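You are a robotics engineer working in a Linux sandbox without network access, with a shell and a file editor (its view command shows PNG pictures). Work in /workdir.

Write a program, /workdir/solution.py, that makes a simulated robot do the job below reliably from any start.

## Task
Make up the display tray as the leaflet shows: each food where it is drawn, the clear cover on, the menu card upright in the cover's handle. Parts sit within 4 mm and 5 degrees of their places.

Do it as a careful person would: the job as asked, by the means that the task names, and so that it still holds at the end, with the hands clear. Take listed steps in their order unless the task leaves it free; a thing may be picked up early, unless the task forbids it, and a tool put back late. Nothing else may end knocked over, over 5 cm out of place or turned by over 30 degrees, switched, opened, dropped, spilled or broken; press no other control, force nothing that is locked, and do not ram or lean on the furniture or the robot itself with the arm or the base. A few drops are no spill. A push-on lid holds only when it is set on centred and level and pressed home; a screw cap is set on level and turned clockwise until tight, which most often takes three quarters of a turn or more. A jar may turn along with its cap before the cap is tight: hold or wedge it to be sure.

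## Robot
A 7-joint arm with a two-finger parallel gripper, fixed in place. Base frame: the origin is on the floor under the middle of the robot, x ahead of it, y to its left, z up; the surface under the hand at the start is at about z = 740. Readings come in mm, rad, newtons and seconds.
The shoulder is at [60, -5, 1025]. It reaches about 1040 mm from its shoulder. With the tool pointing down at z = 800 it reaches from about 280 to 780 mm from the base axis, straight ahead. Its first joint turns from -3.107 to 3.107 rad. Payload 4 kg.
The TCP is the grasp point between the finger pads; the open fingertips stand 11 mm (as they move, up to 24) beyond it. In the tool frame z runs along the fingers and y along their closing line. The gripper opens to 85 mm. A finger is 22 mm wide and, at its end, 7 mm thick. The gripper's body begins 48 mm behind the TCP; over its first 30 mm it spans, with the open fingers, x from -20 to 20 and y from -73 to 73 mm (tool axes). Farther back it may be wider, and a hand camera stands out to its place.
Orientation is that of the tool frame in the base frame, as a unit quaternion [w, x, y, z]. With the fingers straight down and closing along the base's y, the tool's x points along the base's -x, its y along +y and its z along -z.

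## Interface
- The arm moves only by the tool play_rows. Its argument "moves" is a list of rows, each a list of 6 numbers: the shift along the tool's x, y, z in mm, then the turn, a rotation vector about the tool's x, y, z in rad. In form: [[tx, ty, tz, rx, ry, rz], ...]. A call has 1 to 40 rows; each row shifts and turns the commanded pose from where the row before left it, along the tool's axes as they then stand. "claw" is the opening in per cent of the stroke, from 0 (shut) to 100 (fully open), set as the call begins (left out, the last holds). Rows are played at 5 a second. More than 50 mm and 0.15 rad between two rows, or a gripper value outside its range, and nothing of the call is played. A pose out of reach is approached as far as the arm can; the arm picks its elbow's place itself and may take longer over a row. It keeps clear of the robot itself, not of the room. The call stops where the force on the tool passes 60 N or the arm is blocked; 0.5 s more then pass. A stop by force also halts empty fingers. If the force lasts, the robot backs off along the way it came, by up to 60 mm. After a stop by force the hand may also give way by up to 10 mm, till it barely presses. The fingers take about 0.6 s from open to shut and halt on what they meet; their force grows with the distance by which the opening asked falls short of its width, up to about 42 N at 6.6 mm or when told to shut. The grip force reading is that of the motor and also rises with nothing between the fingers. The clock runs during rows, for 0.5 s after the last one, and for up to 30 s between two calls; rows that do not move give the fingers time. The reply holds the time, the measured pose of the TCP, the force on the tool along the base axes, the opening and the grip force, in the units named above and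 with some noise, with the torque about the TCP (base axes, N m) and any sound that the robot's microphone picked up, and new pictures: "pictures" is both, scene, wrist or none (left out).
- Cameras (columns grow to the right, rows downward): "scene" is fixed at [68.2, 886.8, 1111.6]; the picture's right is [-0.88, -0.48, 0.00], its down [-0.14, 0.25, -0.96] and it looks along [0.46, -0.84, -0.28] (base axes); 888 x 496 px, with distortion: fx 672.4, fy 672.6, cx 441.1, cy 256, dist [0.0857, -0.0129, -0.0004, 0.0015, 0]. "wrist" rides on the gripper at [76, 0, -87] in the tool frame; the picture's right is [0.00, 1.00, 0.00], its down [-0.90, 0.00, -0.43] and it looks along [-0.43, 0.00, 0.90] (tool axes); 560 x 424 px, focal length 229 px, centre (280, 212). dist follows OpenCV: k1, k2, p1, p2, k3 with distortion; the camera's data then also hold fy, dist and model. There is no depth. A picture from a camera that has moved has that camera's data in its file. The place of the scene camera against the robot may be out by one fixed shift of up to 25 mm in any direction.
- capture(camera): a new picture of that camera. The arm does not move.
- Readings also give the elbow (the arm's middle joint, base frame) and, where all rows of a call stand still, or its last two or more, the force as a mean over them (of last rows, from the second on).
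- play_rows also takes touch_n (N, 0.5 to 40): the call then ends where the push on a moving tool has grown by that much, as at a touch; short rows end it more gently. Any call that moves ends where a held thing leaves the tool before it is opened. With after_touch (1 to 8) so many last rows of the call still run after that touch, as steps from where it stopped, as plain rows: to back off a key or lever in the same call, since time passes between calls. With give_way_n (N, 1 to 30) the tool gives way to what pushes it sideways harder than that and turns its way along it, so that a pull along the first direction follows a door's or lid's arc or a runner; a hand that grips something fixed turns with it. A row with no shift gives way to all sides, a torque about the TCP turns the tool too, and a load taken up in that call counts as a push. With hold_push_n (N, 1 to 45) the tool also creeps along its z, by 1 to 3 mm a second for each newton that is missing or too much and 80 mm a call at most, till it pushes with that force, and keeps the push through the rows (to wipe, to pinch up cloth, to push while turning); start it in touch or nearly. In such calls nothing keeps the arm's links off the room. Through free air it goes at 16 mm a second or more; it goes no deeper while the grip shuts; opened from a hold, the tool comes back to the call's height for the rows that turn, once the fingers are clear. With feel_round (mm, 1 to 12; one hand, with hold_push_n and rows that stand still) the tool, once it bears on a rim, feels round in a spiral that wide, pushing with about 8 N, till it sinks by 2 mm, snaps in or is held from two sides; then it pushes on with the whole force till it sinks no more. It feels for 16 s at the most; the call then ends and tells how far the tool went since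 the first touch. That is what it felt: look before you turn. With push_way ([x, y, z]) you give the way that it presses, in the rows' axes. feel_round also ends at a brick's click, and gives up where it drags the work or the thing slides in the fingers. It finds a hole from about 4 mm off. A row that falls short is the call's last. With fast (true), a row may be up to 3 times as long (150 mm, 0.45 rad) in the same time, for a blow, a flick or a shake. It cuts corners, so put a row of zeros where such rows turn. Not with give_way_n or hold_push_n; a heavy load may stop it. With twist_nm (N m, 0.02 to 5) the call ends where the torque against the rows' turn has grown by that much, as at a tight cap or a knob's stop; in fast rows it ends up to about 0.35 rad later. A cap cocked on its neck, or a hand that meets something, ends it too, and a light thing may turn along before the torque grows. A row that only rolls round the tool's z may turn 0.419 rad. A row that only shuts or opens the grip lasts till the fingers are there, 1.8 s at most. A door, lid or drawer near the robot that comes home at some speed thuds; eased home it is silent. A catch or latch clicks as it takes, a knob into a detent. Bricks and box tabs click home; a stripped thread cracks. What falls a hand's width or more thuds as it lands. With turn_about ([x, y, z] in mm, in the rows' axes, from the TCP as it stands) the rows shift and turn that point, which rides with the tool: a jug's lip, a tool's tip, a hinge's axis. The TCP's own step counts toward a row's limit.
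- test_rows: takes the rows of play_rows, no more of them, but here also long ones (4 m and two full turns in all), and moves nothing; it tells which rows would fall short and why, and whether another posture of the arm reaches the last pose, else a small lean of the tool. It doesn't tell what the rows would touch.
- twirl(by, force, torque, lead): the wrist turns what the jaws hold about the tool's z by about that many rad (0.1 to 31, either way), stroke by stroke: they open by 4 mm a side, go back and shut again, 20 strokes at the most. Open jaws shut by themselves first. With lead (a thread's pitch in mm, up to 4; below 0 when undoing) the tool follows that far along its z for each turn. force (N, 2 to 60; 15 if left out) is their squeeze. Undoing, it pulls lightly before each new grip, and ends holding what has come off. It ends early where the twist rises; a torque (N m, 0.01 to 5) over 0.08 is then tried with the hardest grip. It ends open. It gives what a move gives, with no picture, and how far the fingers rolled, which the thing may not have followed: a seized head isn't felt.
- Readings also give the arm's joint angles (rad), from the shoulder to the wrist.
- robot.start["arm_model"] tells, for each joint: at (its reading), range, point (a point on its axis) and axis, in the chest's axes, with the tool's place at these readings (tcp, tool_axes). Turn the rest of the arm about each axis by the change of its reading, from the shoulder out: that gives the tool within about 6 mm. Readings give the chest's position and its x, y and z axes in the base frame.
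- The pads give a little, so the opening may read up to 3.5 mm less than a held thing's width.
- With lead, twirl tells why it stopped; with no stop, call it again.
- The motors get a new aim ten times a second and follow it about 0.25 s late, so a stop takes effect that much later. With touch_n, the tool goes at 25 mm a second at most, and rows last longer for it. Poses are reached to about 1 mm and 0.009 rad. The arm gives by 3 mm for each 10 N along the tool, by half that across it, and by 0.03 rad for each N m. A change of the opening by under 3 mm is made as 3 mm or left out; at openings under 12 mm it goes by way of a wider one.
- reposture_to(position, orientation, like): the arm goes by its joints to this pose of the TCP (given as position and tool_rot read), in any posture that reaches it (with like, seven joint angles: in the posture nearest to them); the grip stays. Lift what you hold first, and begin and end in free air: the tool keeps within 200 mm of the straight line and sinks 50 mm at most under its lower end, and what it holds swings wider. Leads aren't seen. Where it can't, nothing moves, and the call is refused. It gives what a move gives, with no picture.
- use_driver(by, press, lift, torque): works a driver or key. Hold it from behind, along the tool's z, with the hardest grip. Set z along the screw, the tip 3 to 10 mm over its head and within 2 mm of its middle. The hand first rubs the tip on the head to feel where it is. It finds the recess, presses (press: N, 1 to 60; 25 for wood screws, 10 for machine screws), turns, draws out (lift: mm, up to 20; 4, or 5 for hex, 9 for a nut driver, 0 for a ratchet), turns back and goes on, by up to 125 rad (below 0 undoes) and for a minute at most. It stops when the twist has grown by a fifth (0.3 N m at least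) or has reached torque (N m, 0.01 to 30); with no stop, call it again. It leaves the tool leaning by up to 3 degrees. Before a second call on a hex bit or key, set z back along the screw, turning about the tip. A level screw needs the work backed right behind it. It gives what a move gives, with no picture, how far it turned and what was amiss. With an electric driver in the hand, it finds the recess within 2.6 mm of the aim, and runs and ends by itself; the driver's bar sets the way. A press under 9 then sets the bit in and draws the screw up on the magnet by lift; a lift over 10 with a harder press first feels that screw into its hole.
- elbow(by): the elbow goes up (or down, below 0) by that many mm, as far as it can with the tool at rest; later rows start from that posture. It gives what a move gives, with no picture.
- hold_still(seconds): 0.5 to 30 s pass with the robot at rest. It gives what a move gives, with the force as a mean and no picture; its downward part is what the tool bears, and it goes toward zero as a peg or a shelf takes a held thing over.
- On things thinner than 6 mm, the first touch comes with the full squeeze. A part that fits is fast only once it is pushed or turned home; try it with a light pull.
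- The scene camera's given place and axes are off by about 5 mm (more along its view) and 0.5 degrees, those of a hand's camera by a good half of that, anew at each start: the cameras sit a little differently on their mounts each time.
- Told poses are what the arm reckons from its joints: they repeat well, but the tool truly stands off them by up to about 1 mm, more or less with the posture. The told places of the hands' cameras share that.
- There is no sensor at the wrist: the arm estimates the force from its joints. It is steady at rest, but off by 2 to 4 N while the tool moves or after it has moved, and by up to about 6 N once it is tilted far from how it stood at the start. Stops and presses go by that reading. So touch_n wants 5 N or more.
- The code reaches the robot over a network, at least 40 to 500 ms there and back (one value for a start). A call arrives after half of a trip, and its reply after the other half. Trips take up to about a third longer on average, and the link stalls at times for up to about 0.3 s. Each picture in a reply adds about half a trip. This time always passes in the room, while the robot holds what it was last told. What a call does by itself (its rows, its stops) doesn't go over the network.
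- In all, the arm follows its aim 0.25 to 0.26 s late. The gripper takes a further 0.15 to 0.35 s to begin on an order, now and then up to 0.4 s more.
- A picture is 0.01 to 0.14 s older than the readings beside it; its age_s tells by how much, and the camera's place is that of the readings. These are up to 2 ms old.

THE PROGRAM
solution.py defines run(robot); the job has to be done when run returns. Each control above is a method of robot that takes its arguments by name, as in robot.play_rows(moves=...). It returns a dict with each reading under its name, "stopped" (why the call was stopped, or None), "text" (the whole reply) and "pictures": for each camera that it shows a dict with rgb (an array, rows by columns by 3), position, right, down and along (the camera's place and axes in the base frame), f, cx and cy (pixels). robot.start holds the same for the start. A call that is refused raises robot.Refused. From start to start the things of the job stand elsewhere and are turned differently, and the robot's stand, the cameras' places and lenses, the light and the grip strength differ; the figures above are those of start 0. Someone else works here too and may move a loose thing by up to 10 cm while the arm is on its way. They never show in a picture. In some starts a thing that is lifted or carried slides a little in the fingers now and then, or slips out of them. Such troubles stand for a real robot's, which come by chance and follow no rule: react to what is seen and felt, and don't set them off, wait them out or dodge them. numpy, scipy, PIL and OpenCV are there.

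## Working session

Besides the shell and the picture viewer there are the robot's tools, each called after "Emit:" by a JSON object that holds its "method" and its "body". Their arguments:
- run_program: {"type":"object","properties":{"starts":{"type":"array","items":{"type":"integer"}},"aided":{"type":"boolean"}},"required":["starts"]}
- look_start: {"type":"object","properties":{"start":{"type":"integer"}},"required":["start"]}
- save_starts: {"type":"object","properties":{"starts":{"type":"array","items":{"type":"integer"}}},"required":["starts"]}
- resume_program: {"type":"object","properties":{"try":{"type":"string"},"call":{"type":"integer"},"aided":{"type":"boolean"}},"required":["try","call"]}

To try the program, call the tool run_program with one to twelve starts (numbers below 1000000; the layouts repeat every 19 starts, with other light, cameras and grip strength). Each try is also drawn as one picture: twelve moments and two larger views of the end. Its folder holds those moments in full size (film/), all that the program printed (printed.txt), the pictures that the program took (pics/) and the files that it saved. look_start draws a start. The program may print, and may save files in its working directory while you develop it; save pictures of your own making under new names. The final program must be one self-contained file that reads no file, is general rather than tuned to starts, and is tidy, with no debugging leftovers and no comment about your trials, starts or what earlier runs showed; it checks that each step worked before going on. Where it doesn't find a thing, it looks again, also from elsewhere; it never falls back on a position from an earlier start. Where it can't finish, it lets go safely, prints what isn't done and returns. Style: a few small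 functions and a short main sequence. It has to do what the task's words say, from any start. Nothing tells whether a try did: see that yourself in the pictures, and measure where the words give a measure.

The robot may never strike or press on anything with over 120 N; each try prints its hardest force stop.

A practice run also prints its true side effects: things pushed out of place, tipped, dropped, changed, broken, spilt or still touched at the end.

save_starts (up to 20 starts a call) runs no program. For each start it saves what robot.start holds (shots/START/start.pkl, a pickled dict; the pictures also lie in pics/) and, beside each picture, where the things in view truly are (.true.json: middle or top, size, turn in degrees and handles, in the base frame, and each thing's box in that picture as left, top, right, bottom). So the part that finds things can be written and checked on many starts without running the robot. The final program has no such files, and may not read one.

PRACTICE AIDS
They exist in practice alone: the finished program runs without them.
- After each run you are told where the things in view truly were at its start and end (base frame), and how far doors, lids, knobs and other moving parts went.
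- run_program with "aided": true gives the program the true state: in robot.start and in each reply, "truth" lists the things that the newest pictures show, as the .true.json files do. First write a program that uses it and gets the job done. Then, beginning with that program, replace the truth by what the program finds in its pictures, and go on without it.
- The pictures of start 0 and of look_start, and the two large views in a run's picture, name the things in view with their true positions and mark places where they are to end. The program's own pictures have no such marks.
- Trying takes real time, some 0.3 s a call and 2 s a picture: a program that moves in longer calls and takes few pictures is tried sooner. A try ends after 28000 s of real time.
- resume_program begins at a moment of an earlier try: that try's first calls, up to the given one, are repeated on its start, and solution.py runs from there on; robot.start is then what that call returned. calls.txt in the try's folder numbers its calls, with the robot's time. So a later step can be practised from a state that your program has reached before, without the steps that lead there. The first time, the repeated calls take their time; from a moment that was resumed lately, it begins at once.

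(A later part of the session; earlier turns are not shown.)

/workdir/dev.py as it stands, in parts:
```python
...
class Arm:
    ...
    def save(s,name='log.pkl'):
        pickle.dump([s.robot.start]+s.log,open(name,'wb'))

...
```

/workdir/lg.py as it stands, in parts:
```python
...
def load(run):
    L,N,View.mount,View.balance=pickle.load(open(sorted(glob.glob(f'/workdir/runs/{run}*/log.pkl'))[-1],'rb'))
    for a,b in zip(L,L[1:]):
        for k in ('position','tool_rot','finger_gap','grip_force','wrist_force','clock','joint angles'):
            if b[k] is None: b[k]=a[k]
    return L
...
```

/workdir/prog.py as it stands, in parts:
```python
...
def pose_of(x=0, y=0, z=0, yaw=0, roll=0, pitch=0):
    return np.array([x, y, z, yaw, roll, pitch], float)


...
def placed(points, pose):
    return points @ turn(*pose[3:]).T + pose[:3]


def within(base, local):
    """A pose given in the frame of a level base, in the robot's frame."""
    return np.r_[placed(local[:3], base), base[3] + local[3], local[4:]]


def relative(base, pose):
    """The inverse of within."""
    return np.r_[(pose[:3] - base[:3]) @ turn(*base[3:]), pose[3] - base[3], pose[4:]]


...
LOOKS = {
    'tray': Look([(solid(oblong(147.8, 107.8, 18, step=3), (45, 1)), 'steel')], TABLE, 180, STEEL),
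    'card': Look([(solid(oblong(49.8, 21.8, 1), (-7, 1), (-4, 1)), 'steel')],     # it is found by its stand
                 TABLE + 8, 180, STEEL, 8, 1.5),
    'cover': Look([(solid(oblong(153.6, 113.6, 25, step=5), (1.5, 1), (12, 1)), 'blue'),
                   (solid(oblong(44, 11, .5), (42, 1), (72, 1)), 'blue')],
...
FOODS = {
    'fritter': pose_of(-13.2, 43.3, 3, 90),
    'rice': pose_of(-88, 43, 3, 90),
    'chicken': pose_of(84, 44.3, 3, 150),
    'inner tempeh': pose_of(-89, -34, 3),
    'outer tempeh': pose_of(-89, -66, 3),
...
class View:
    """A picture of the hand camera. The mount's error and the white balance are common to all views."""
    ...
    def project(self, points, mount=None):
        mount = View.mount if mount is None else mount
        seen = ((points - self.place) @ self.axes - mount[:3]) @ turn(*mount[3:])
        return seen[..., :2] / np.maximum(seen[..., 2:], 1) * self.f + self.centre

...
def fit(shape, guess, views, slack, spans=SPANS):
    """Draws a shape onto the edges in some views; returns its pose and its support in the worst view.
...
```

Emit:
{"method": "run_program", "body": {"starts": [88,89,90,91,92,93,94,95,96,97,98,99]}}

```text
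start 88: the program ran to its end; ended at 500 s after 270 calls; force stops 0; side effects: none; picture: runs/077_start88/film.png
truly, at the start (base frame, mm): display tray middle [526.0, 45.0, 763.0], turned -101.0 degrees; rice block middle [541.0, 474.0, 763.0], turned 18.0 degrees; vegetable fritter middle [570.0, 398.0, 755.0], turned -52.0 degrees; fried chicken piece middle [591.0, 319.0, 759.0], turned 25.0 degrees; tempeh finger middle [436.0, 460.0, 753.0], turned 16.0 degrees; tempeh finger middle [455.0, 410.0, 753.0], turned 21.0 degrees; corn round middle [473.0, 348.0, 761.0], turned -72.0 degrees; watermelon block middle [497.0, 281.0, 757.0], turned -76.0 degrees; clear tray cover middle [629.0, -380.0, 776.0], turned 61.0 degrees; menu card middle [742.0, 265.0, 778.0], turned -109.0 degrees; portion pan middle [516.0, 384.0, 746.0], turned -72.0 degrees
truly, at the end (base frame, mm): display tray middle [525.0, 46.0, 763.0], turned -101.0 degrees; rice block middle [602.0, -11.0, 762.0], turned 79.0 degrees; fried chicken piece middle [434.0, 17.0, 758.0], turned -40.0 degrees; tempeh finger middle [623.0, 94.0, 753.0], turned -11.0 degrees; tempeh finger middle [617.0, 61.0, 753.0], turned -11.0 degrees; corn round middle [532.0, 97.0, 760.0], turned -76.0 degrees; watermelon block middle [447.0, 114.0, 756.0], turned -11.0 degrees; clear tray cover middle [524.0, 47.0, 813.0], turned 80.0 degrees; menu card middle [525.0, 47.0, 865.0], turned 170.0 degrees; portion pan middle [516.0, 384.0, 746.0], turned -72.0 degrees; card stand middle [744.0, 264.0, 751.0], turned -19.0 degrees
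The tray is made up.

start 89: the program ran to its end; ended at 578 s after 266 calls; force stops 0; side effects: none; picture: runs/077_start89/film.png
truly, at the start (base frame, mm): display tray middle [591.0, -105.0, 763.0], turned -74.0 degrees; rice block middle [666.0, 320.0, 763.0], turned -21.0 degrees; vegetable fritter middle [641.0, 242.0, 755.0], turned -91.0 degrees; fried chicken piece middle [607.0, 168.0, 759.0], turned -14.0 degrees; tempeh finger middle [577.0, 376.0, 753.0], turned -23.0 degrees; tempeh finger middle [559.0, 324.0, 753.0], turned -18.0 degrees; corn round middle [534.0, 265.0, 761.0], turned -111.0 degrees; watermelon block middle [510.0, 197.0, 757.0], turned -115.0 degrees; clear tray cover middle [589.0, -456.0, 776.0], turned 57.0 degrees; menu card middle [787.0, 170.0, 778.0], turned -72.0 degrees
truly, at the end (base frame, mm): display tray middle [591.0, -107.0, 763.0], turned -74.0 degrees; rice block middle [688.0, -123.0, 762.0], turned -75.0 degrees; vegetable fritter middle [616.0, -145.0, 754.0], turned -74.0 degrees; fried chicken piece middle [523.0, -173.0, 758.0], turned -13.0 degrees; tempeh finger middle [666.0, -49.0, 753.0], turned 16.0 degrees; tempeh finger middle [658.0, -19.0, 753.0], turned 16.0 degrees; corn round middle [576.0, -58.0, 760.0], turned -126.0 degrees; watermelon block middle [491.0, -83.0, 756.0], turned 16.0 degrees; clear tray cover middle [592.0, -107.0, 813.0], turned 106.0 degrees; menu card middle [593.0, -108.0, 865.0], turned 16.0 degrees; portion pan middle [590.0, 265.0, 746.0], turned -111.0 degrees; card stand middle [791.0, 172.0, 751.0], turned 19.0 degrees
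The tray is made up.

start 90: the program ran to its end; ended at 625 s after 295 calls; force stops 0; side effects: none; picture: runs/077_start90/film.png
truly, at the start (base frame, mm): display tray middle [596.0, -171.0, 763.0], turned -12.0 degrees; rice block middle [621.0, 228.0, 763.0], turned -4.0 degrees; vegetable fritter middle [619.0, 147.0, 755.0], turned -74.0 degrees; fried chicken piece middle [610.0, 66.0, 759.0], turned 3.0 degrees; tempeh finger middle [518.0, 255.0, 753.0], turned -6.0 degrees; tempeh finger middle [517.0, 201.0, 753.0], turned -1.0 degrees; corn round middle [511.0, 137.0, 761.0], turned -94.0 degrees; watermelon block middle [508.0, 65.0, 757.0], turned -98.0 degrees; clear tray cover middle [541.0, -599.0, 776.0], turned -44.0 degrees; menu card middle [811.0, 71.0, 778.0], turned -108.0 degrees; leaflet middle [885.0, -229.0, 873.0], turned -88.0 degrees; portion pan middle [564.0, 154.0, 746.0], turned -94.0 degrees
truly, at the end (base frame, mm): display tray middle [596.0, -171.0, 763.0], turned -12.0 degrees; rice block middle [655.0, -94.0, 762.0], turned -11.0 degrees; vegetable fritter middle [641.0, -167.0, 754.0], turned -12.0 degrees; fried chicken piece middle [622.0, -264.0, 758.0], turned 50.0 degrees; tempeh finger middle [581.0, -78.0, 753.0], turned 77.0 degrees; tempeh finger middle [551.0, -73.0, 753.0], turned 78.0 degrees; corn round middle [545.0, -160.0, 760.0], turned -115.0 degrees; watermelon block middle [529.0, -248.0, 756.0], turned 78.0 degrees; clear tray cover middle [596.0, -170.0, 813.0], turned -12.0 degrees; menu card middle [595.0, -169.0, 865.0], turned -102.0 degrees; leaflet middle [885.0, -229.0, 873.0], turned -88.0 degrees; card stand middle [813.0, 71.0, 751.0], turned -18.0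 degrees; portion pan middle [564.0, 153.0, 746.0], turned -94.0 degrees
The tray is made up.

start 91: the program ran to its end; ended at 688 s after 335 calls; force stops 0; side effects: none; picture: runs/077_start91/film.png
truly, at the start (base frame, mm): display tray middle [588.0, -62.0, 763.0], turned 84.0 degrees; rice block middle [660.0, 340.0, 763.0], turned 16.0 degrees; vegetable fritter middle [685.0, 263.0, 755.0], turned -54.0 degrees; fried chicken piece middle [702.0, 183.0, 759.0], turned 23.0 degrees; tempeh finger middle [554.0, 331.0, 753.0], turned 14.0 degrees; tempeh finger middle [571.0, 280.0, 753.0], turned 19.0 degrees; corn round middle [586.0, 218.0, 761.0], turned -74.0 degrees; watermelon block middle [607.0, 149.0, 757.0], turned -78.0 degrees; clear tray cover middle [636.0, -407.0, 776.0], turned -98.0 degrees; menu card middle [865.0, 121.0, 778.0], turned -106.0 degrees; portion pan middle [630.0, 251.0, 746.0], turned -74.0 degrees
truly, at the end (base frame, mm): display tray middle [587.0, -61.0, 763.0], turned 84.0 degrees; rice block middle [504.0, -9.0, 762.0], turned 84.0 degrees; vegetable fritter middle [579.0, -14.0, 754.0], turned 84.0 degrees; fried chicken piece middle [675.0, -26.0, 758.0], turned 145.0 degrees; tempeh finger middle [493.0, -116.0, 753.0], turned -6.0 degrees; tempeh finger middle [495.0, -84.0, 753.0], turned -6.0 degrees; corn round middle [581.0, -111.0, 760.0], turned -96.0 degrees; watermelon block middle [671.0, -123.0, 756.0], turned 174.0 degrees; clear tray cover middle [587.0, -60.0, 813.0], turned -96.0 degrees; menu card middle [586.0, -59.0, 865.0], turned 174.0 degrees; portion pan middle [630.0, 251.0, 746.0], turned -74.0 degrees; card stand middle [870.0, 118.0, 751.0],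 turned -18.0 degrees
The tray is made up.

start 92: the program ran to its end; ended at 664 s after 330 calls; force stops 0; side effects: none; picture: runs/077_start92/film.png
truly, at the start (base frame, mm): display tray middle [676.0, 37.0, 763.0], turned 1.0 degrees; rice block middle [634.0, 473.0, 763.0], turned 4.0 degrees; vegetable fritter middle [644.0, 392.0, 755.0], turned -66.0 degrees; fried chicken piece middle [645.0, 311.0, 759.0], turned 11.0 degrees; tempeh finger middle [529.0, 486.0, 753.0], turned 2.0 degrees; tempeh finger middle [535.0, 432.0, 753.0], turned 7.0 degrees; corn round middle [537.0, 368.0, 761.0], turned -86.0 degrees; watermelon block middle [545.0, 296.0, 757.0], turned -90.0 degrees; clear tray cover middle [596.0, -265.0, 776.0], turned -88.0 degrees; menu card middle [796.0, 305.0, 778.0], turned -58.0 degrees; portion pan middle [588.0, 392.0, 746.0], turned -86.0 degrees
truly, at the end (base frame, mm): display tray middle [674.0, 38.0, 763.0], turned 1.0 degrees; rice block middle [716.0, 127.0, 762.0], turned 1.0 degrees; vegetable fritter middle [718.0, 52.0, 754.0], turned 0.0 degrees; fried chicken piece middle [718.0, -45.0, 758.0], turned 60.0 degrees; tempeh finger middle [641.0, 127.0, 753.0], turned 91.0 degrees; tempeh finger middle [608.0, 127.0, 753.0], turned 91.0 degrees; corn round middle [621.0, 37.0, 760.0], turned -101.0 degrees; watermelon block middle [624.0, -51.0, 756.0], turned 91.0 degrees; clear tray cover middle [672.0, 38.0, 813.0], turned 1.0 degrees; menu card middle [673.0, 38.0, 865.0], turned -89.0 degrees
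The tray is made up.

start 93: the program ran to its end; ended at 526 s after 253 calls; force stops 0; side effects: none; picture: runs/077_start93/film.png
truly, at the start (base frame, mm): display tray middle [709.0, -117.0, 763.0], turned -12.0 degrees; rice block middle [709.0, 298.0, 763.0], turned -16.0 degrees; vegetable fritter middle [690.0, 218.0, 755.0], turned -86.0 degrees; fried chicken piece middle [664.0, 141.0, 759.0], turned -9.0 degrees; tempeh finger middle [615.0, 346.0, 753.0], turned -18.0 degrees; tempeh finger middle [602.0, 293.0, 753.0], turned -13.0 degrees; corn round middle [582.0, 232.0, 761.0], turned -106.0 degrees; watermelon block middle [564.0, 162.0, 757.0], turned -110.0 degrees; clear tray cover middle [575.0, -507.0, 776.0], turned 54.0 degrees; menu card middle [872.0, 202.0, 778.0], turned -88.0 degrees; portion pan middle [638.0, 237.0, 746.0], turned -106.0 degrees
truly, at the end (base frame, mm): display tray middle [709.0, -117.0, 763.0], turned -12.0 degrees; rice block middle [769.0, -39.0, 762.0], turned -13.0 degrees; vegetable fritter middle [755.0, -113.0, 754.0], turned -12.0 degrees; fried chicken piece middle [734.0, -207.0, 758.0], turned 48.0 degrees; tempeh finger middle [695.0, -23.0, 753.0], turned 77.0 degrees; tempeh finger middle [665.0, -17.0, 753.0], turned 78.0 degrees; corn round middle [659.0, -106.0, 760.0], turned -116.0 degrees; watermelon block middle [641.0, -193.0, 756.0], turned 78.0 degrees; clear tray cover middle [710.0, -116.0, 813.0], turned -12.0 degrees; menu card middle [711.0, -115.0, 865.0], turned -102.0 degrees; leaflet middle [995.0, -193.0, 873.0], turned -88.0 degrees
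The tray is made up.

start 94: the program ran to its end; ended at 572 s after 311 calls; force stops 0; side effects: none; picture: runs/077_start94/film.png
truly, at the start (base frame, mm): display tray middle [642.0, -102.0, 763.0], turned -90.0 degrees; rice block middle [609.0, 342.0, 763.0], turned -15.0 degrees; vegetable fritter middle [591.0, 263.0, 755.0], turned -85.0 degrees; fried chicken piece middle [566.0, 185.0, 759.0], turned -8.0 degrees; tempeh finger middle [513.0, 388.0, 753.0], turned -17.0 degrees; tempeh finger middle [501.0, 336.0, 753.0], turned -12.0 degrees; corn round middle [483.0, 274.0, 761.0], turned -105.0 degrees; watermelon block middle [467.0, 204.0, 757.0], turned -109.0 degrees; clear tray cover middle [611.0, -435.0, 776.0], turned 121.0 degrees; menu card middle [779.0, 129.0, 778.0], turned -108.0 degrees; portion pan middle [538.0, 280.0, 746.0], turned -105.0 degrees; card stand middle [781.0, 129.0, 751.0], turned -18.0 degrees
truly, at the end (base frame, mm): display tray middle [644.0, -102.0, 763.0], turned -90.0 degrees; rice block middle [732.0, -143.0, 762.0], turned -90.0 degrees; vegetable fritter middle [658.0, -146.0, 754.0], turned -90.0 degrees; fried chicken piece middle [561.0, -147.0, 758.0], turned -28.0 degrees; tempeh finger middle [732.0, -69.0, 753.0], turned 0.0 degrees; tempeh finger middle [733.0, -37.0, 753.0], turned 0.0 degrees; corn round middle [643.0, -51.0, 760.0], turned -116.0 degrees; watermelon block middle [555.0, -53.0, 756.0], turned 1.0 degrees; clear tray cover middle [643.0, -103.0, 813.0], turned 91.0 degrees; menu card middle [643.0, -102.0, 865.0], turned -179.0 degrees; card stand middle [783.0, 128.0, 751.0], turned -18.0 degrees; portion pan middle [538.0, 280.0, 746.0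], turned -105.0 degrees; leaflet middle [965.0, -86.0, 873.0], turned -88.0 degrees
The tray is made up.

start 95: the program ran to its end; ended at 554 s after 272 calls; force stops 0; side effects: none; picture: runs/077_start95/film.png
truly, at the start (base frame, mm): display tray middle [442.0, -10.0, 763.0], turned -46.0 degrees; rice block middle [604.0, 473.0, 763.0], turned 8.0 degrees; vegetable fritter middle [618.0, 392.0, 755.0], turned -62.0 degrees; fried chicken piece middle [624.0, 311.0, 759.0], turned 15.0 degrees; tempeh finger middle [498.0, 479.0, 753.0], turned 6.0 degrees; tempeh finger middle [507.0, 426.0, 753.0], turned 11.0 degrees; corn round middle [513.0, 362.0, 761.0], turned -82.0 degrees; watermelon block middle [525.0, 291.0, 757.0], turned -86.0 degrees; clear tray cover middle [556.0, -341.0, 776.0], turned -94.0 degrees; menu card middle [761.0, 279.0, 778.0], turned -84.0 degrees; leaflet middle [866.0, -48.0, 873.0], turned -89.0 degrees
truly, at the end (base frame, mm): display tray middle [443.0, -11.0, 763.0], turned -46.0 degrees; rice block middle [537.0, 20.0, 762.0], turned -46.0 degrees; fried chicken piece middle [413.0, -100.0, 758.0], turned 14.0 degrees; tempeh finger middle [462.0, 97.0, 753.0], turned 45.0 degrees; tempeh finger middle [483.0, 74.0, 753.0], turned 44.0 degrees; corn round middle [407.0, 25.0, 760.0], turned -98.0 degrees; watermelon block middle [343.0, -36.0, 756.0], turned 44.0 degrees; clear tray cover middle [443.0, -13.0, 813.0], turned -46.0 degrees; menu card middle [444.0, -13.0, 865.0], turned -136.0 degrees
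The tray is made up.

start 96: the program ran to its end; ended at 729 s after 353 calls; force stops 0; side effects: none; picture: runs/077_start96/film.png
truly, at the start (base frame, mm): display tray middle [555.0, -120.0, 763.0], turned -92.0 degrees; rice block middle [565.0, 280.0, 763.0], turned 22.0 degrees; vegetable fritter middle [599.0, 206.0, 755.0], turned -48.0 degrees; fried chicken piece middle [626.0, 129.0, 759.0], turned 29.0 degrees; tempeh finger middle [461.0, 259.0, 753.0], turned 20.0 degrees; tempeh finger middle [484.0, 209.0, 753.0], turned 25.0 degrees; corn round middle [506.0, 149.0, 761.0], turned -68.0 degrees; watermelon block middle [536.0, 84.0, 757.0], turned -72.0 degrees; clear tray cover middle [623.0, -451.0, 776.0], turned -114.0 degrees; menu card middle [764.0, 63.0, 778.0], turned -58.0 degrees
truly, at the end (base frame, mm): display tray middle [555.0, -117.0, 763.0], turned -91.0 degrees; rice block middle [643.0, -161.0, 762.0], turned 88.0 degrees; vegetable fritter middle [568.0, -160.0, 754.0], turned -91.0 degrees; fried chicken piece middle [470.0, -160.0, 758.0], turned -31.0 degrees; tempeh finger middle [645.0, -87.0, 753.0], turned -1.0 degrees; tempeh finger middle [647.0, -53.0, 753.0], turned -1.0 degrees; corn round middle [556.0, -66.0, 760.0], turned -65.0 degrees; watermelon block middle [467.0, -65.0, 756.0], turned -1.0 degrees; clear tray cover middle [555.0, -115.0, 813.0], turned -91.0 degrees; menu card middle [555.0, -115.0, 865.0], turned -1.0 degrees; portion pan middle [547.0, 188.0, 746.0], turned -68.0 degrees; card stand middle [765.0, 64.0, 751.0], turned 32.0 degrees
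The tray is made up.

start 97: the program ran to its end; ended at 593 s after 288 calls; force stops 0; side effects: none; picture: runs/077_start97/film.png
truly, at the start (base frame, mm): display tray middle [379.0, -482.0, 763.0], turned 90.0 degrees; rice block middle [741.0, -214.0, 763.0], turned -43.0 degrees; vegetable fritter middle [688.0, -276.0, 755.0], turned -113.0 degrees; fried chicken piece middle [630.0, -332.0, 759.0], turned -36.0 degrees; tempeh finger middle [678.0, -128.0, 753.0], turned -45.0 degrees; tempeh finger middle [643.0, -169.0, 753.0], turned -40.0 degrees; corn round middle [598.0, -215.0, 761.0], turned -133.0 degrees; watermelon block middle [551.0, -269.0, 757.0], turned -137.0 degrees; clear tray cover middle [95.0, -750.0, 776.0], turned -131.0 degrees; menu card middle [722.0, -385.0, 778.0], turned -145.0 degrees
truly, at the end (base frame, mm): display tray middle [381.0, -482.0, 763.0], turned 90.0 degrees; rice block middle [295.0, -438.0, 762.0], turned -90.0 degrees; vegetable fritter middle [369.0, -438.0, 754.0], turned 90.0 degrees; fried chicken piece middle [465.0, -438.0, 758.0], turned 148.0 degrees; tempeh finger middle [292.0, -547.0, 753.0], turned -1.0 degrees; tempeh finger middle [292.0, -515.0, 753.0], turned -1.0 degrees; corn round middle [381.0, -532.0, 760.0], turned -142.0 degrees; watermelon block middle [470.0, -533.0, 756.0], turned 180.0 degrees; clear tray cover middle [382.0, -481.0, 813.0], turned -90.0 degrees; menu card middle [381.0, -481.0, 865.0], turned 180.0 degrees; portion pan middle [650.0, -235.0, 746.0], turned -133.0 degrees
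The tray is made up.

start 98: the program ran to its end; ended at 682 s after 313 calls; force stops 0; side effects: none; picture: runs/077_start98/film.png
truly, at the start (base frame, mm): display tray middle [595.0, -70.0, 763.0], turned -95.0 degrees; rice block middle [571.0, 429.0, 763.0], turned 1.0 degrees; vegetable fritter middle [576.0, 347.0, 755.0], turned -69.0 degrees; fried chicken piece middle [574.0, 266.0, 759.0], turned 8.0 degrees; tempeh finger middle [467.0, 446.0, 753.0], turned -1.0 degrees; tempeh finger middle [470.0, 392.0, 753.0], turned 4.0 degrees; corn round middle [469.0, 328.0, 761.0], turned -89.0 degrees; watermelon block middle [473.0, 256.0, 757.0], turned -93.0 degrees; clear tray cover middle [640.0, -392.0, 776.0], turned 98.0 degrees; menu card middle [783.0, 184.0, 778.0], turned -88.0 degrees; portion pan middle [521.0, 349.0, 746.0], turned -89.0 degrees
truly, at the end (base frame, mm): display tray middle [595.0, -68.0, 763.0], turned -95.0 degrees; rice block middle [678.0, -117.0, 762.0], turned 84.0 degrees; vegetable fritter middle [603.0, -112.0, 754.0], turned -97.0 degrees; fried chicken piece middle [507.0, -104.0, 758.0], turned -35.0 degrees; tempeh finger middle [686.0, -40.0, 753.0], turned -5.0 degrees; tempeh finger middle [689.0, -11.0, 753.0], turned -5.0 degrees; corn round middle [599.0, -17.0, 760.0], turned -98.0 degrees; watermelon block middle [510.0, -9.0, 756.0], turned -5.0 degrees; clear tray cover middle [594.0, -67.0, 813.0], turned 85.0 degrees; menu card middle [595.0, -67.0, 865.0], turned -5.0 degrees; card stand middle [787.0, 185.0, 751.0], turned 3.0 degrees; portion pan middle [521.0, 349.0, 746.0], turned -89.0 degrees; leaflet middle [929.0, -10.0, 873.0], turned -90.0 degrees
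The tray is made up.

start 99: the program ran to its end; ended at 584 s after 315 calls; force stops 0; side effects: none; picture: runs/077_start99/film.png
truly, at the start (base frame, mm): display tray middle [511.0, -93.0, 763.0], turned 73.0 degrees; rice block middle [551.0, 345.0, 763.0], turned 22.0 degrees; vegetable fritter middle [585.0, 271.0, 755.0], turned -48.0 degrees; fried chicken piece middle [612.0, 194.0, 759.0], turned 29.0 degrees; tempeh finger middle [447.0, 323.0, 753.0], turned 20.0 degrees; tempeh finger middle [470.0, 274.0, 753.0], turned 25.0 degrees; corn round middle [492.0, 214.0, 761.0], turned -68.0 degrees; watermelon block middle [522.0, 148.0, 757.0], turned -72.0 degrees; clear tray cover middle [589.0, -445.0, 776.0], turned -28.0 degrees; menu card middle [770.0, 27.0, 778.0], turned -97.0 degrees; portion pan middle [533.0, 253.0, 746.0], turned -68.0 degrees
truly, at the end (base frame, mm): display tray middle [512.0, -94.0, 763.0], turned 73.0 degrees; rice block middle [442.0, -29.0, 762.0], turned 73.0 degrees; vegetable fritter middle [513.0, -49.0, 754.0], turned 73.0 degrees; fried chicken piece middle [605.0, -75.0, 758.0], turned 133.0 degrees; tempeh finger middle [417.0, -101.0, 753.0], turned -17.0 degrees; tempeh finger middle [410.0, -131.0, 753.0], turned -18.0 degrees; corn round middle [497.0, -143.0, 760.0], turned -84.0 degrees; watermelon block middle [582.0, -171.0, 756.0], turned 163.0 degrees; clear tray cover middle [513.0, -94.0, 813.0], turned 73.0 degrees; menu card middle [512.0, -94.0, 865.0], turned 163.0 degrees; portion pan middle [533.0, 253.0, 746.0], turned -68.0 degrees; card stand middle [770.0, 27.0, 751.0], turned -7.0 degrees
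The tray is made up.
```

```bash
cd /workdir && cat > judge.py <<'E'
import sys, numpy as np
P={'fri':(-13.2,43.3,754,90,360),'ric':(-88,43,762,90,180),'chi':(84,44.3,758,150,360),'mel':(89,-51,756,180,360),'cor':(0,-51,760,0,1e-9),'cov':(0,0,813,90,180),'car':(0,0,865,0,180)}
def judge(n,tray,**T):
    a=np.radians(tray[2]-90); R=np.array([[np.cos(a),-np.sin(a)],[np.sin(a),np.cos(a)]]); out=[]; wd=wa=0
    items=[(k,v,P[k]) for k,v in T.items() if k!='tem']
    for v in T['tem']:
        y=((np.array(v[:2])-tray[:2])@R)[1]; items.append(('tem',v,(-89,-34 if y>-50 else -66,753,0,180)))
    for k,v,p in items:
        d=np.linalg.norm(np.r_[(np.array(v[:2])-tray[:2])@R-p[:2],v[2]-p[2]]); e=abs((v[3]-(tray[2]-90)-p[3]+p[4]/2)%p[4]-p[4]/2)
        out.append('%s %.1f/%.0f'%(k,d,e)); wd=max(wd,d); wa=max(wa,e)
    print(n,'worst %.1f mm %.0f deg |'%(wd,wa),' '.join(out),'| missing:',[k for k in P if k not in T])
E
cat > j77.py <<'E'
from judge import judge
judge(88,(525,46,-101),ric=(602,-11,762,79),chi=(434,17,758,-40),tem=[(623,94,753,-11),(617,61,753,-11)],cor=(532,97,760,-76),mel=(447,114,756,-11),cov=(524,47,813,80),car=(525,47,865,170))
judge(89,(591,-107,-74),ric=(688,-123,762,-75),fri=(616,-145,754,-74),chi=(523,-173,758,-13),tem=[(666,-49,753,16),(658,-19,753,16)],cor=(576,-58,760,-126),mel=(491,-83,756,16),cov=(592,-107,813,106),car=(593,-108,865,16))
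judge(90,(596,-171,-12),ric=(655,-94,762,-11),fri=(641,-167,754,-12),chi=(622,-264,758,50),tem=[(581,-78,753,77),(551,-73,753,78)],cor=(545,-160,760,-115),mel=(529,-248,756,78),cov=(596,-170,813,-12),car=(595,-169,865,-102))
judge(91,(587,-61,84),ric=(504,-9,762,84),fri=(579,-14,754,84),chi=(675,-26,758,145),tem=[(493,-116,753,-6),(495,-84,753,-6)],cor=(581,-111,760,-96),mel=(671,-123,756,174),cov=(587,-60,813,-96),car=(586,-59,865,174))
judge(92,(674,38,1),ric=(716,127,762,1),fri=(718,52,754,0),chi=(718,-45,758,60),tem=[(641,127,753,91),(608,127,753,91)],cor=(621,37,760,-101),mel=(624,-51,756,91),cov=(672,38,813,1),car=(673,38,865,-89))
judge(93,(709,-117,-12),ric=(769,-39,762,-13),fri=(755,-113,754,-12),chi=(734,-207,758,48),tem=[(695,-23,753,77),(665,-17,753,78)],cor=(659,-106,760,-116),mel=(641,-193,756,78),cov=(710,-116,813,-12),car=(711,-115,865,-102))
judge(94,(644,-102,-90),ric=(732,-143,762,-90),fri=(658,-146,754,-90),chi=(561,-147,758,-28),tem=[(732,-69,753,0),(733,-37,753,0)],cor=(643,-51,760,-116),mel=(555,-53,756,1),cov=(643,-103,813,91),car=(643,-102,865,-179))
judge(95,(443,-11,-46),ric=(537,20,762,-46),chi=(413,-100,758,14),tem=[(462,97,753,45),(483,74,753,44)],cor=(407,25,760,-98),mel=(343,-36,756,44),cov=(443,-13,813,-46),car=(444,-13,865,-136))
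judge(96,(555,-117,-91),ric=(643,-161,762,88),fri=(568,-160,754,-91),chi=(470,-160,758,-31),tem=[(645,-87,753,-1),(647,-53,753,-1)],cor=(556,-66,760,-65),mel=(467,-65,756,-1),cov=(555,-115,813,-91),car=(555,-115,865,-1))
judge(97,(381,-482,90),ric=(295,-438,762,-90),fri=(369,-438,754,90),chi=(465,-438,758,148),tem=[(292,-547,753,-1),(292,-515,753,-1)],cor=(381,-532,760,-142),mel=(470,-533,756,180),cov=(382,-481,813,-90),car=(381,-481,865,180))
judge(98,(595,-68,-95),ric=(678,-117,762,84),fri=(603,-112,754,-97),chi=(507,-104,758,-35),tem=[(686,-40,753,-5),(689,-11,753,-5)],cor=(599,-17,760,-98),mel=(510,-9,756,-5),cov=(594,-67,813,85),car=(595,-67,865,-5))
judge(99,(512,-94,73),ric=(442,-29,762,73),fri=(513,-49,754,73),chi=(605,-75,758,133),tem=[(417,-101,753,-17),(410,-131,753,-18)],cor=(497,-143,760,-84),mel=(582,-171,756,163),cov=(513,-94,813,73),car=(512,-94,865,163))
E
python j77.py; cmp prog.py solution.py && echo same; ls runs/077_start88 runs/077_start88/film; ls runs/077_start88/pics | tail -8
```

```text
88 worst 2.9 mm 1 deg | ric 2.3/0 chi 1.5/1 cor 2.9/0 mel 1.0/0 cov 1.4/1 car 1.0/1 tem 2.0/0 tem 2.3/0 | missing: ['fri']
89 worst 2.2 mm 1 deg | ric 1.2/1 fri 0.4/0 chi 0.6/1 cor 0.9/0 mel 0.6/0 cov 1.0/0 car 2.2/0 tem 1.4/0 tem 0.4/0 | missing: []
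90 worst 3.0 mm 2 deg | ric 1.4/1 fri 0.1/0 chi 1.6/2 cor 1.2/0 mel 1.5/0 cov 1.0/0 car 2.2/0 tem 1.2/1 tem 3.0/0 | missing: []
91 worst 2.6 mm 1 deg | ric 0.0/0 fri 2.6/0 chi 0.3/1 cor 1.0/0 mel 2.1/0 cov 1.0/0 car 2.2/0 tem 1.9/0 tem 1.5/0 | missing: []
92 worst 2.6 mm 1 deg | ric 0.6/0 fri 0.9/1 chi 1.8/1 cor 2.0/0 mel 1.0/0 cov 2.0/0 car 1.0/0 tem 2.6/0 tem 1.9/0 | missing: []
93 worst 2.8 mm 1 deg | ric 0.9/1 fri 0.9/0 chi 1.6/0 cor 0.4/0 mel 0.6/0 cov 1.4/0 car 2.8/0 tem 0.8/1 tem 2.2/0 | missing: []
94 worst 2.0 mm 2 deg | ric 2.0/0 fri 1.1/0 chi 1.2/2 cor 1.0/0 mel 2.0/1 cov 1.4/1 car 1.0/1 tem 1.4/0 tem 1.0/0 | missing: []
95 worst 2.2 mm 1 deg | ric 1.2/0 chi 1.3/0 cor 0.9/0 mel 0.6/0 cov 2.0/0 car 2.2/0 tem 1.5/1 tem 1.3/0 | missing: ['fri']
96 worst 2.5 mm 1 deg | ric 0.9/1 fri 0.8/0 chi 0.3/0 cor 0.1/0 mel 0.6/0 cov 2.0/0 car 2.0/0 tem 2.5/0 tem 1.9/0 | missing: []
97 worst 2.2 mm 2 deg | ric 2.2/0 fri 1.4/0 chi 0.3/2 cor 1.0/0 mel 0.0/0 cov 1.4/0 car 1.0/0 tem 1.0/1 tem 1.0/1 | missing: []
98 worst 2.0 mm 2 deg | ric 1.8/1 fri 1.4/2 chi 0.9/0 cor 0.5/0 mel 0.9/0 cov 1.4/0 car 1.0/0 tem 2.0/0 tem 1.1/0 | missing: []
99 worst 2.4 mm 1 deg | ric 2.4/0 fri 1.0/0 chi 1.2/0 cor 0.2/0 mel 2.2/0 cov 1.0/0 car 0.0/0 tem 0.5/0 tem 2.4/1 | missing: []
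same
runs/077_start88:
calls.txt
film
film.png
pics
printed.txt
solution.py

runs/077_start88/film:
00_0s.png
01_37s.png
02_62s.png
03_86s.png
04_119s.png
05_143s.png
06_182s.png
07_218s.png
08_279s.png
09_352s.png
10_420s.png
11_500s.png
295_wrist.json
295_wrist.png
304_wrist.json
304_wrist.png
306_wrist.json
306_wrist.png
308_wrist.json
308_wrist.png
```

View /workdir/runs/077_start88/film.png

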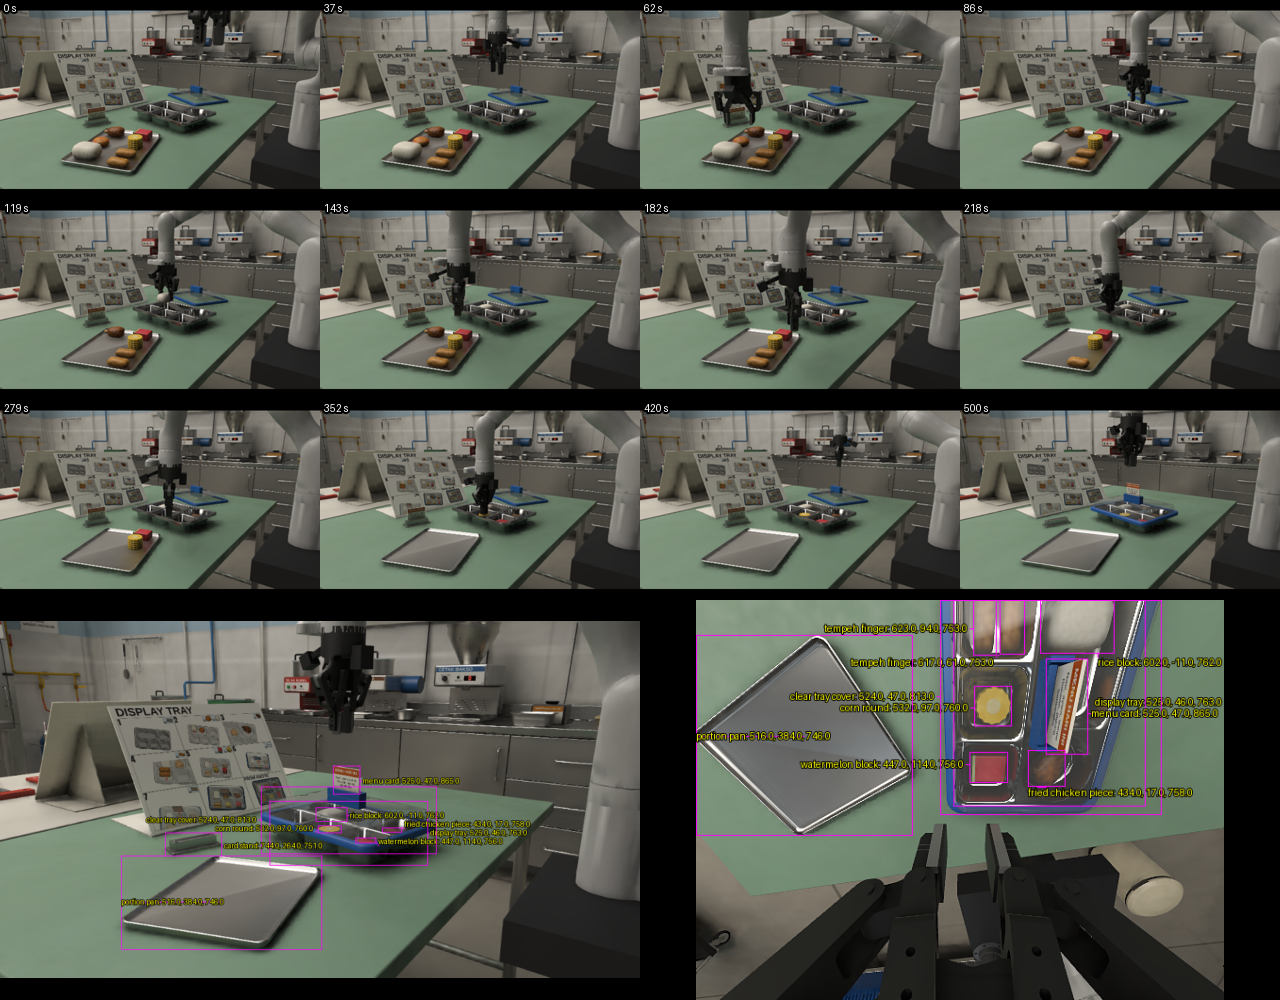

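View /workdir/runs/077_start95/film.png

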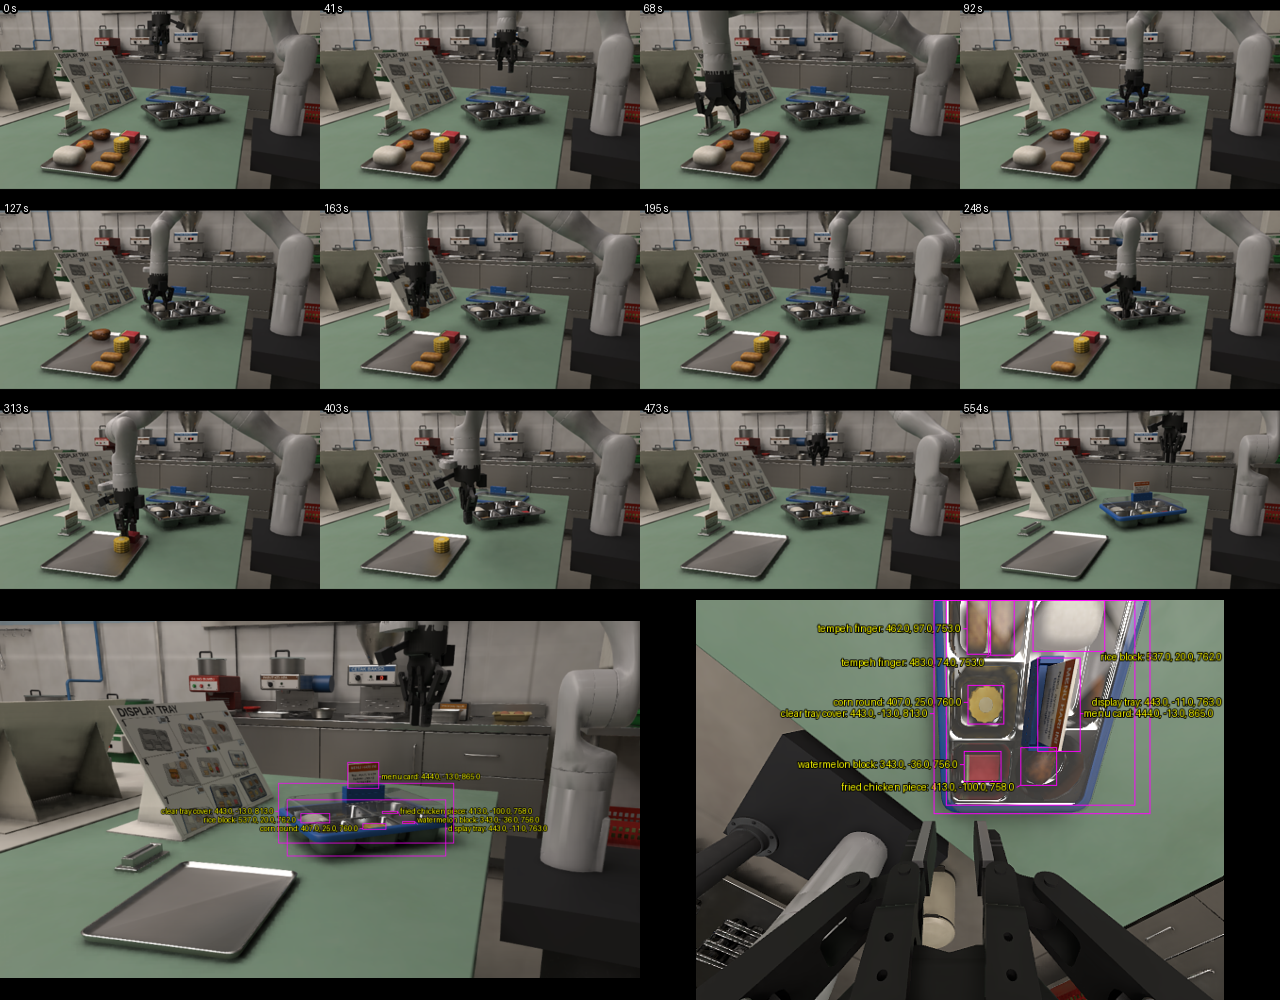

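```bash
cd /workdir && cat > t43.py <<'E'
import glob,json,numpy as np,cv2
from PIL import Image
from prog import *
rows=[]
for s,tray in ((88,(525,46,-101)),(95,(443,-11,-46))):
    fs=sorted(glob.glob(f'runs/077_start{s}/pics/*_wrist.png'))[-3:]
    T=pose_of(tray[0],tray[1],740,tray[2]-90); ims=[]
    for f in fs:
        j=json.load(open(f[:-4]+'.json')); j['rgb']=np.array(Image.open(f).convert('RGB'))
        j.setdefault('f',j.get('fx'))
        v=View(j,23,False); out={}
        for n in ('fritter','corn','chicken'):
            L=LOOKS[n]; p,sh=fit(L.shape,within(T,FOODS[n]),[v],L.slack); d=relative(T,p)-FOODS[n]
            out[n]=(np.round(d[[0,1,3]],1).tolist(),round(float(sh),2))
        print(s,f[-13:],out)
        im=cv2.resize(j['rgb'],None,fx=2,fy=2,interpolation=cv2.INTER_CUBIC)
        px=v.project(placed(LOOKS['fritter'].shape[0][0][2],within(T,FOODS['fritter'])))
        for q in px[::4]: cv2.circle(im,tuple(int(t) for t in q*2+.5),1,(0,255,255),-1)
        c=np.clip((px.mean(0)*2).astype(int),200,[920,648]); ims.append(im[c[1]-200:c[1]+200,c[0]-200:c[0]+200])
    rows.append(np.hstack(ims))
Image.fromarray(np.vstack(rows)).save('v/fritter_end.png')
E
python t43.py
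```

```text
88 304_wrist.png {'fritter': ([-0.8, 3.0, 1.8], 0.43), 'corn': ([1.7, 2.6, 0.0], 0.42), 'chicken': ([-3.2, 1.5, -0.1], 0.17)}
88 306_wrist.png {'fritter': ([-0.2, 1.9, 0.2], 0.49), 'corn': ([-1.1, -3.1, 1.4], 0.03), 'chicken': ([0.5, 4.7, 1.0], 0.34)}
88 308_wrist.png {'fritter': ([-0.0, 0.0, 0.0], 0.0), 'corn': ([0.9, 3.9, -0.7], 0.83), 'chicken': ([-1.9, 8.6, 1.2], 0.06)}
95 306_wrist.png {'fritter': ([-1.1, -2.5, 2.1], 0.41), 'corn': ([0.2, -1.2, 0.3], 0.43), 'chicken': ([-0.9, -2.4, -0.0], 0.26)}
95 308_wrist.png {'fritter': ([0.3, -2.6, -1.4], 0.53), 'corn': ([-0.2, -1.6, 7.5], 0.02), 'chicken': ([3.7, -4.7, -1.2], 0.15)}
95 310_wrist.png {'fritter': ([3.8, 2.4, 3.5], 0.0), 'corn': ([2.0, -2.1, 0.6], 0.54), 'chicken': ([0.7, -3.1, 1.0], 0.15)}
```

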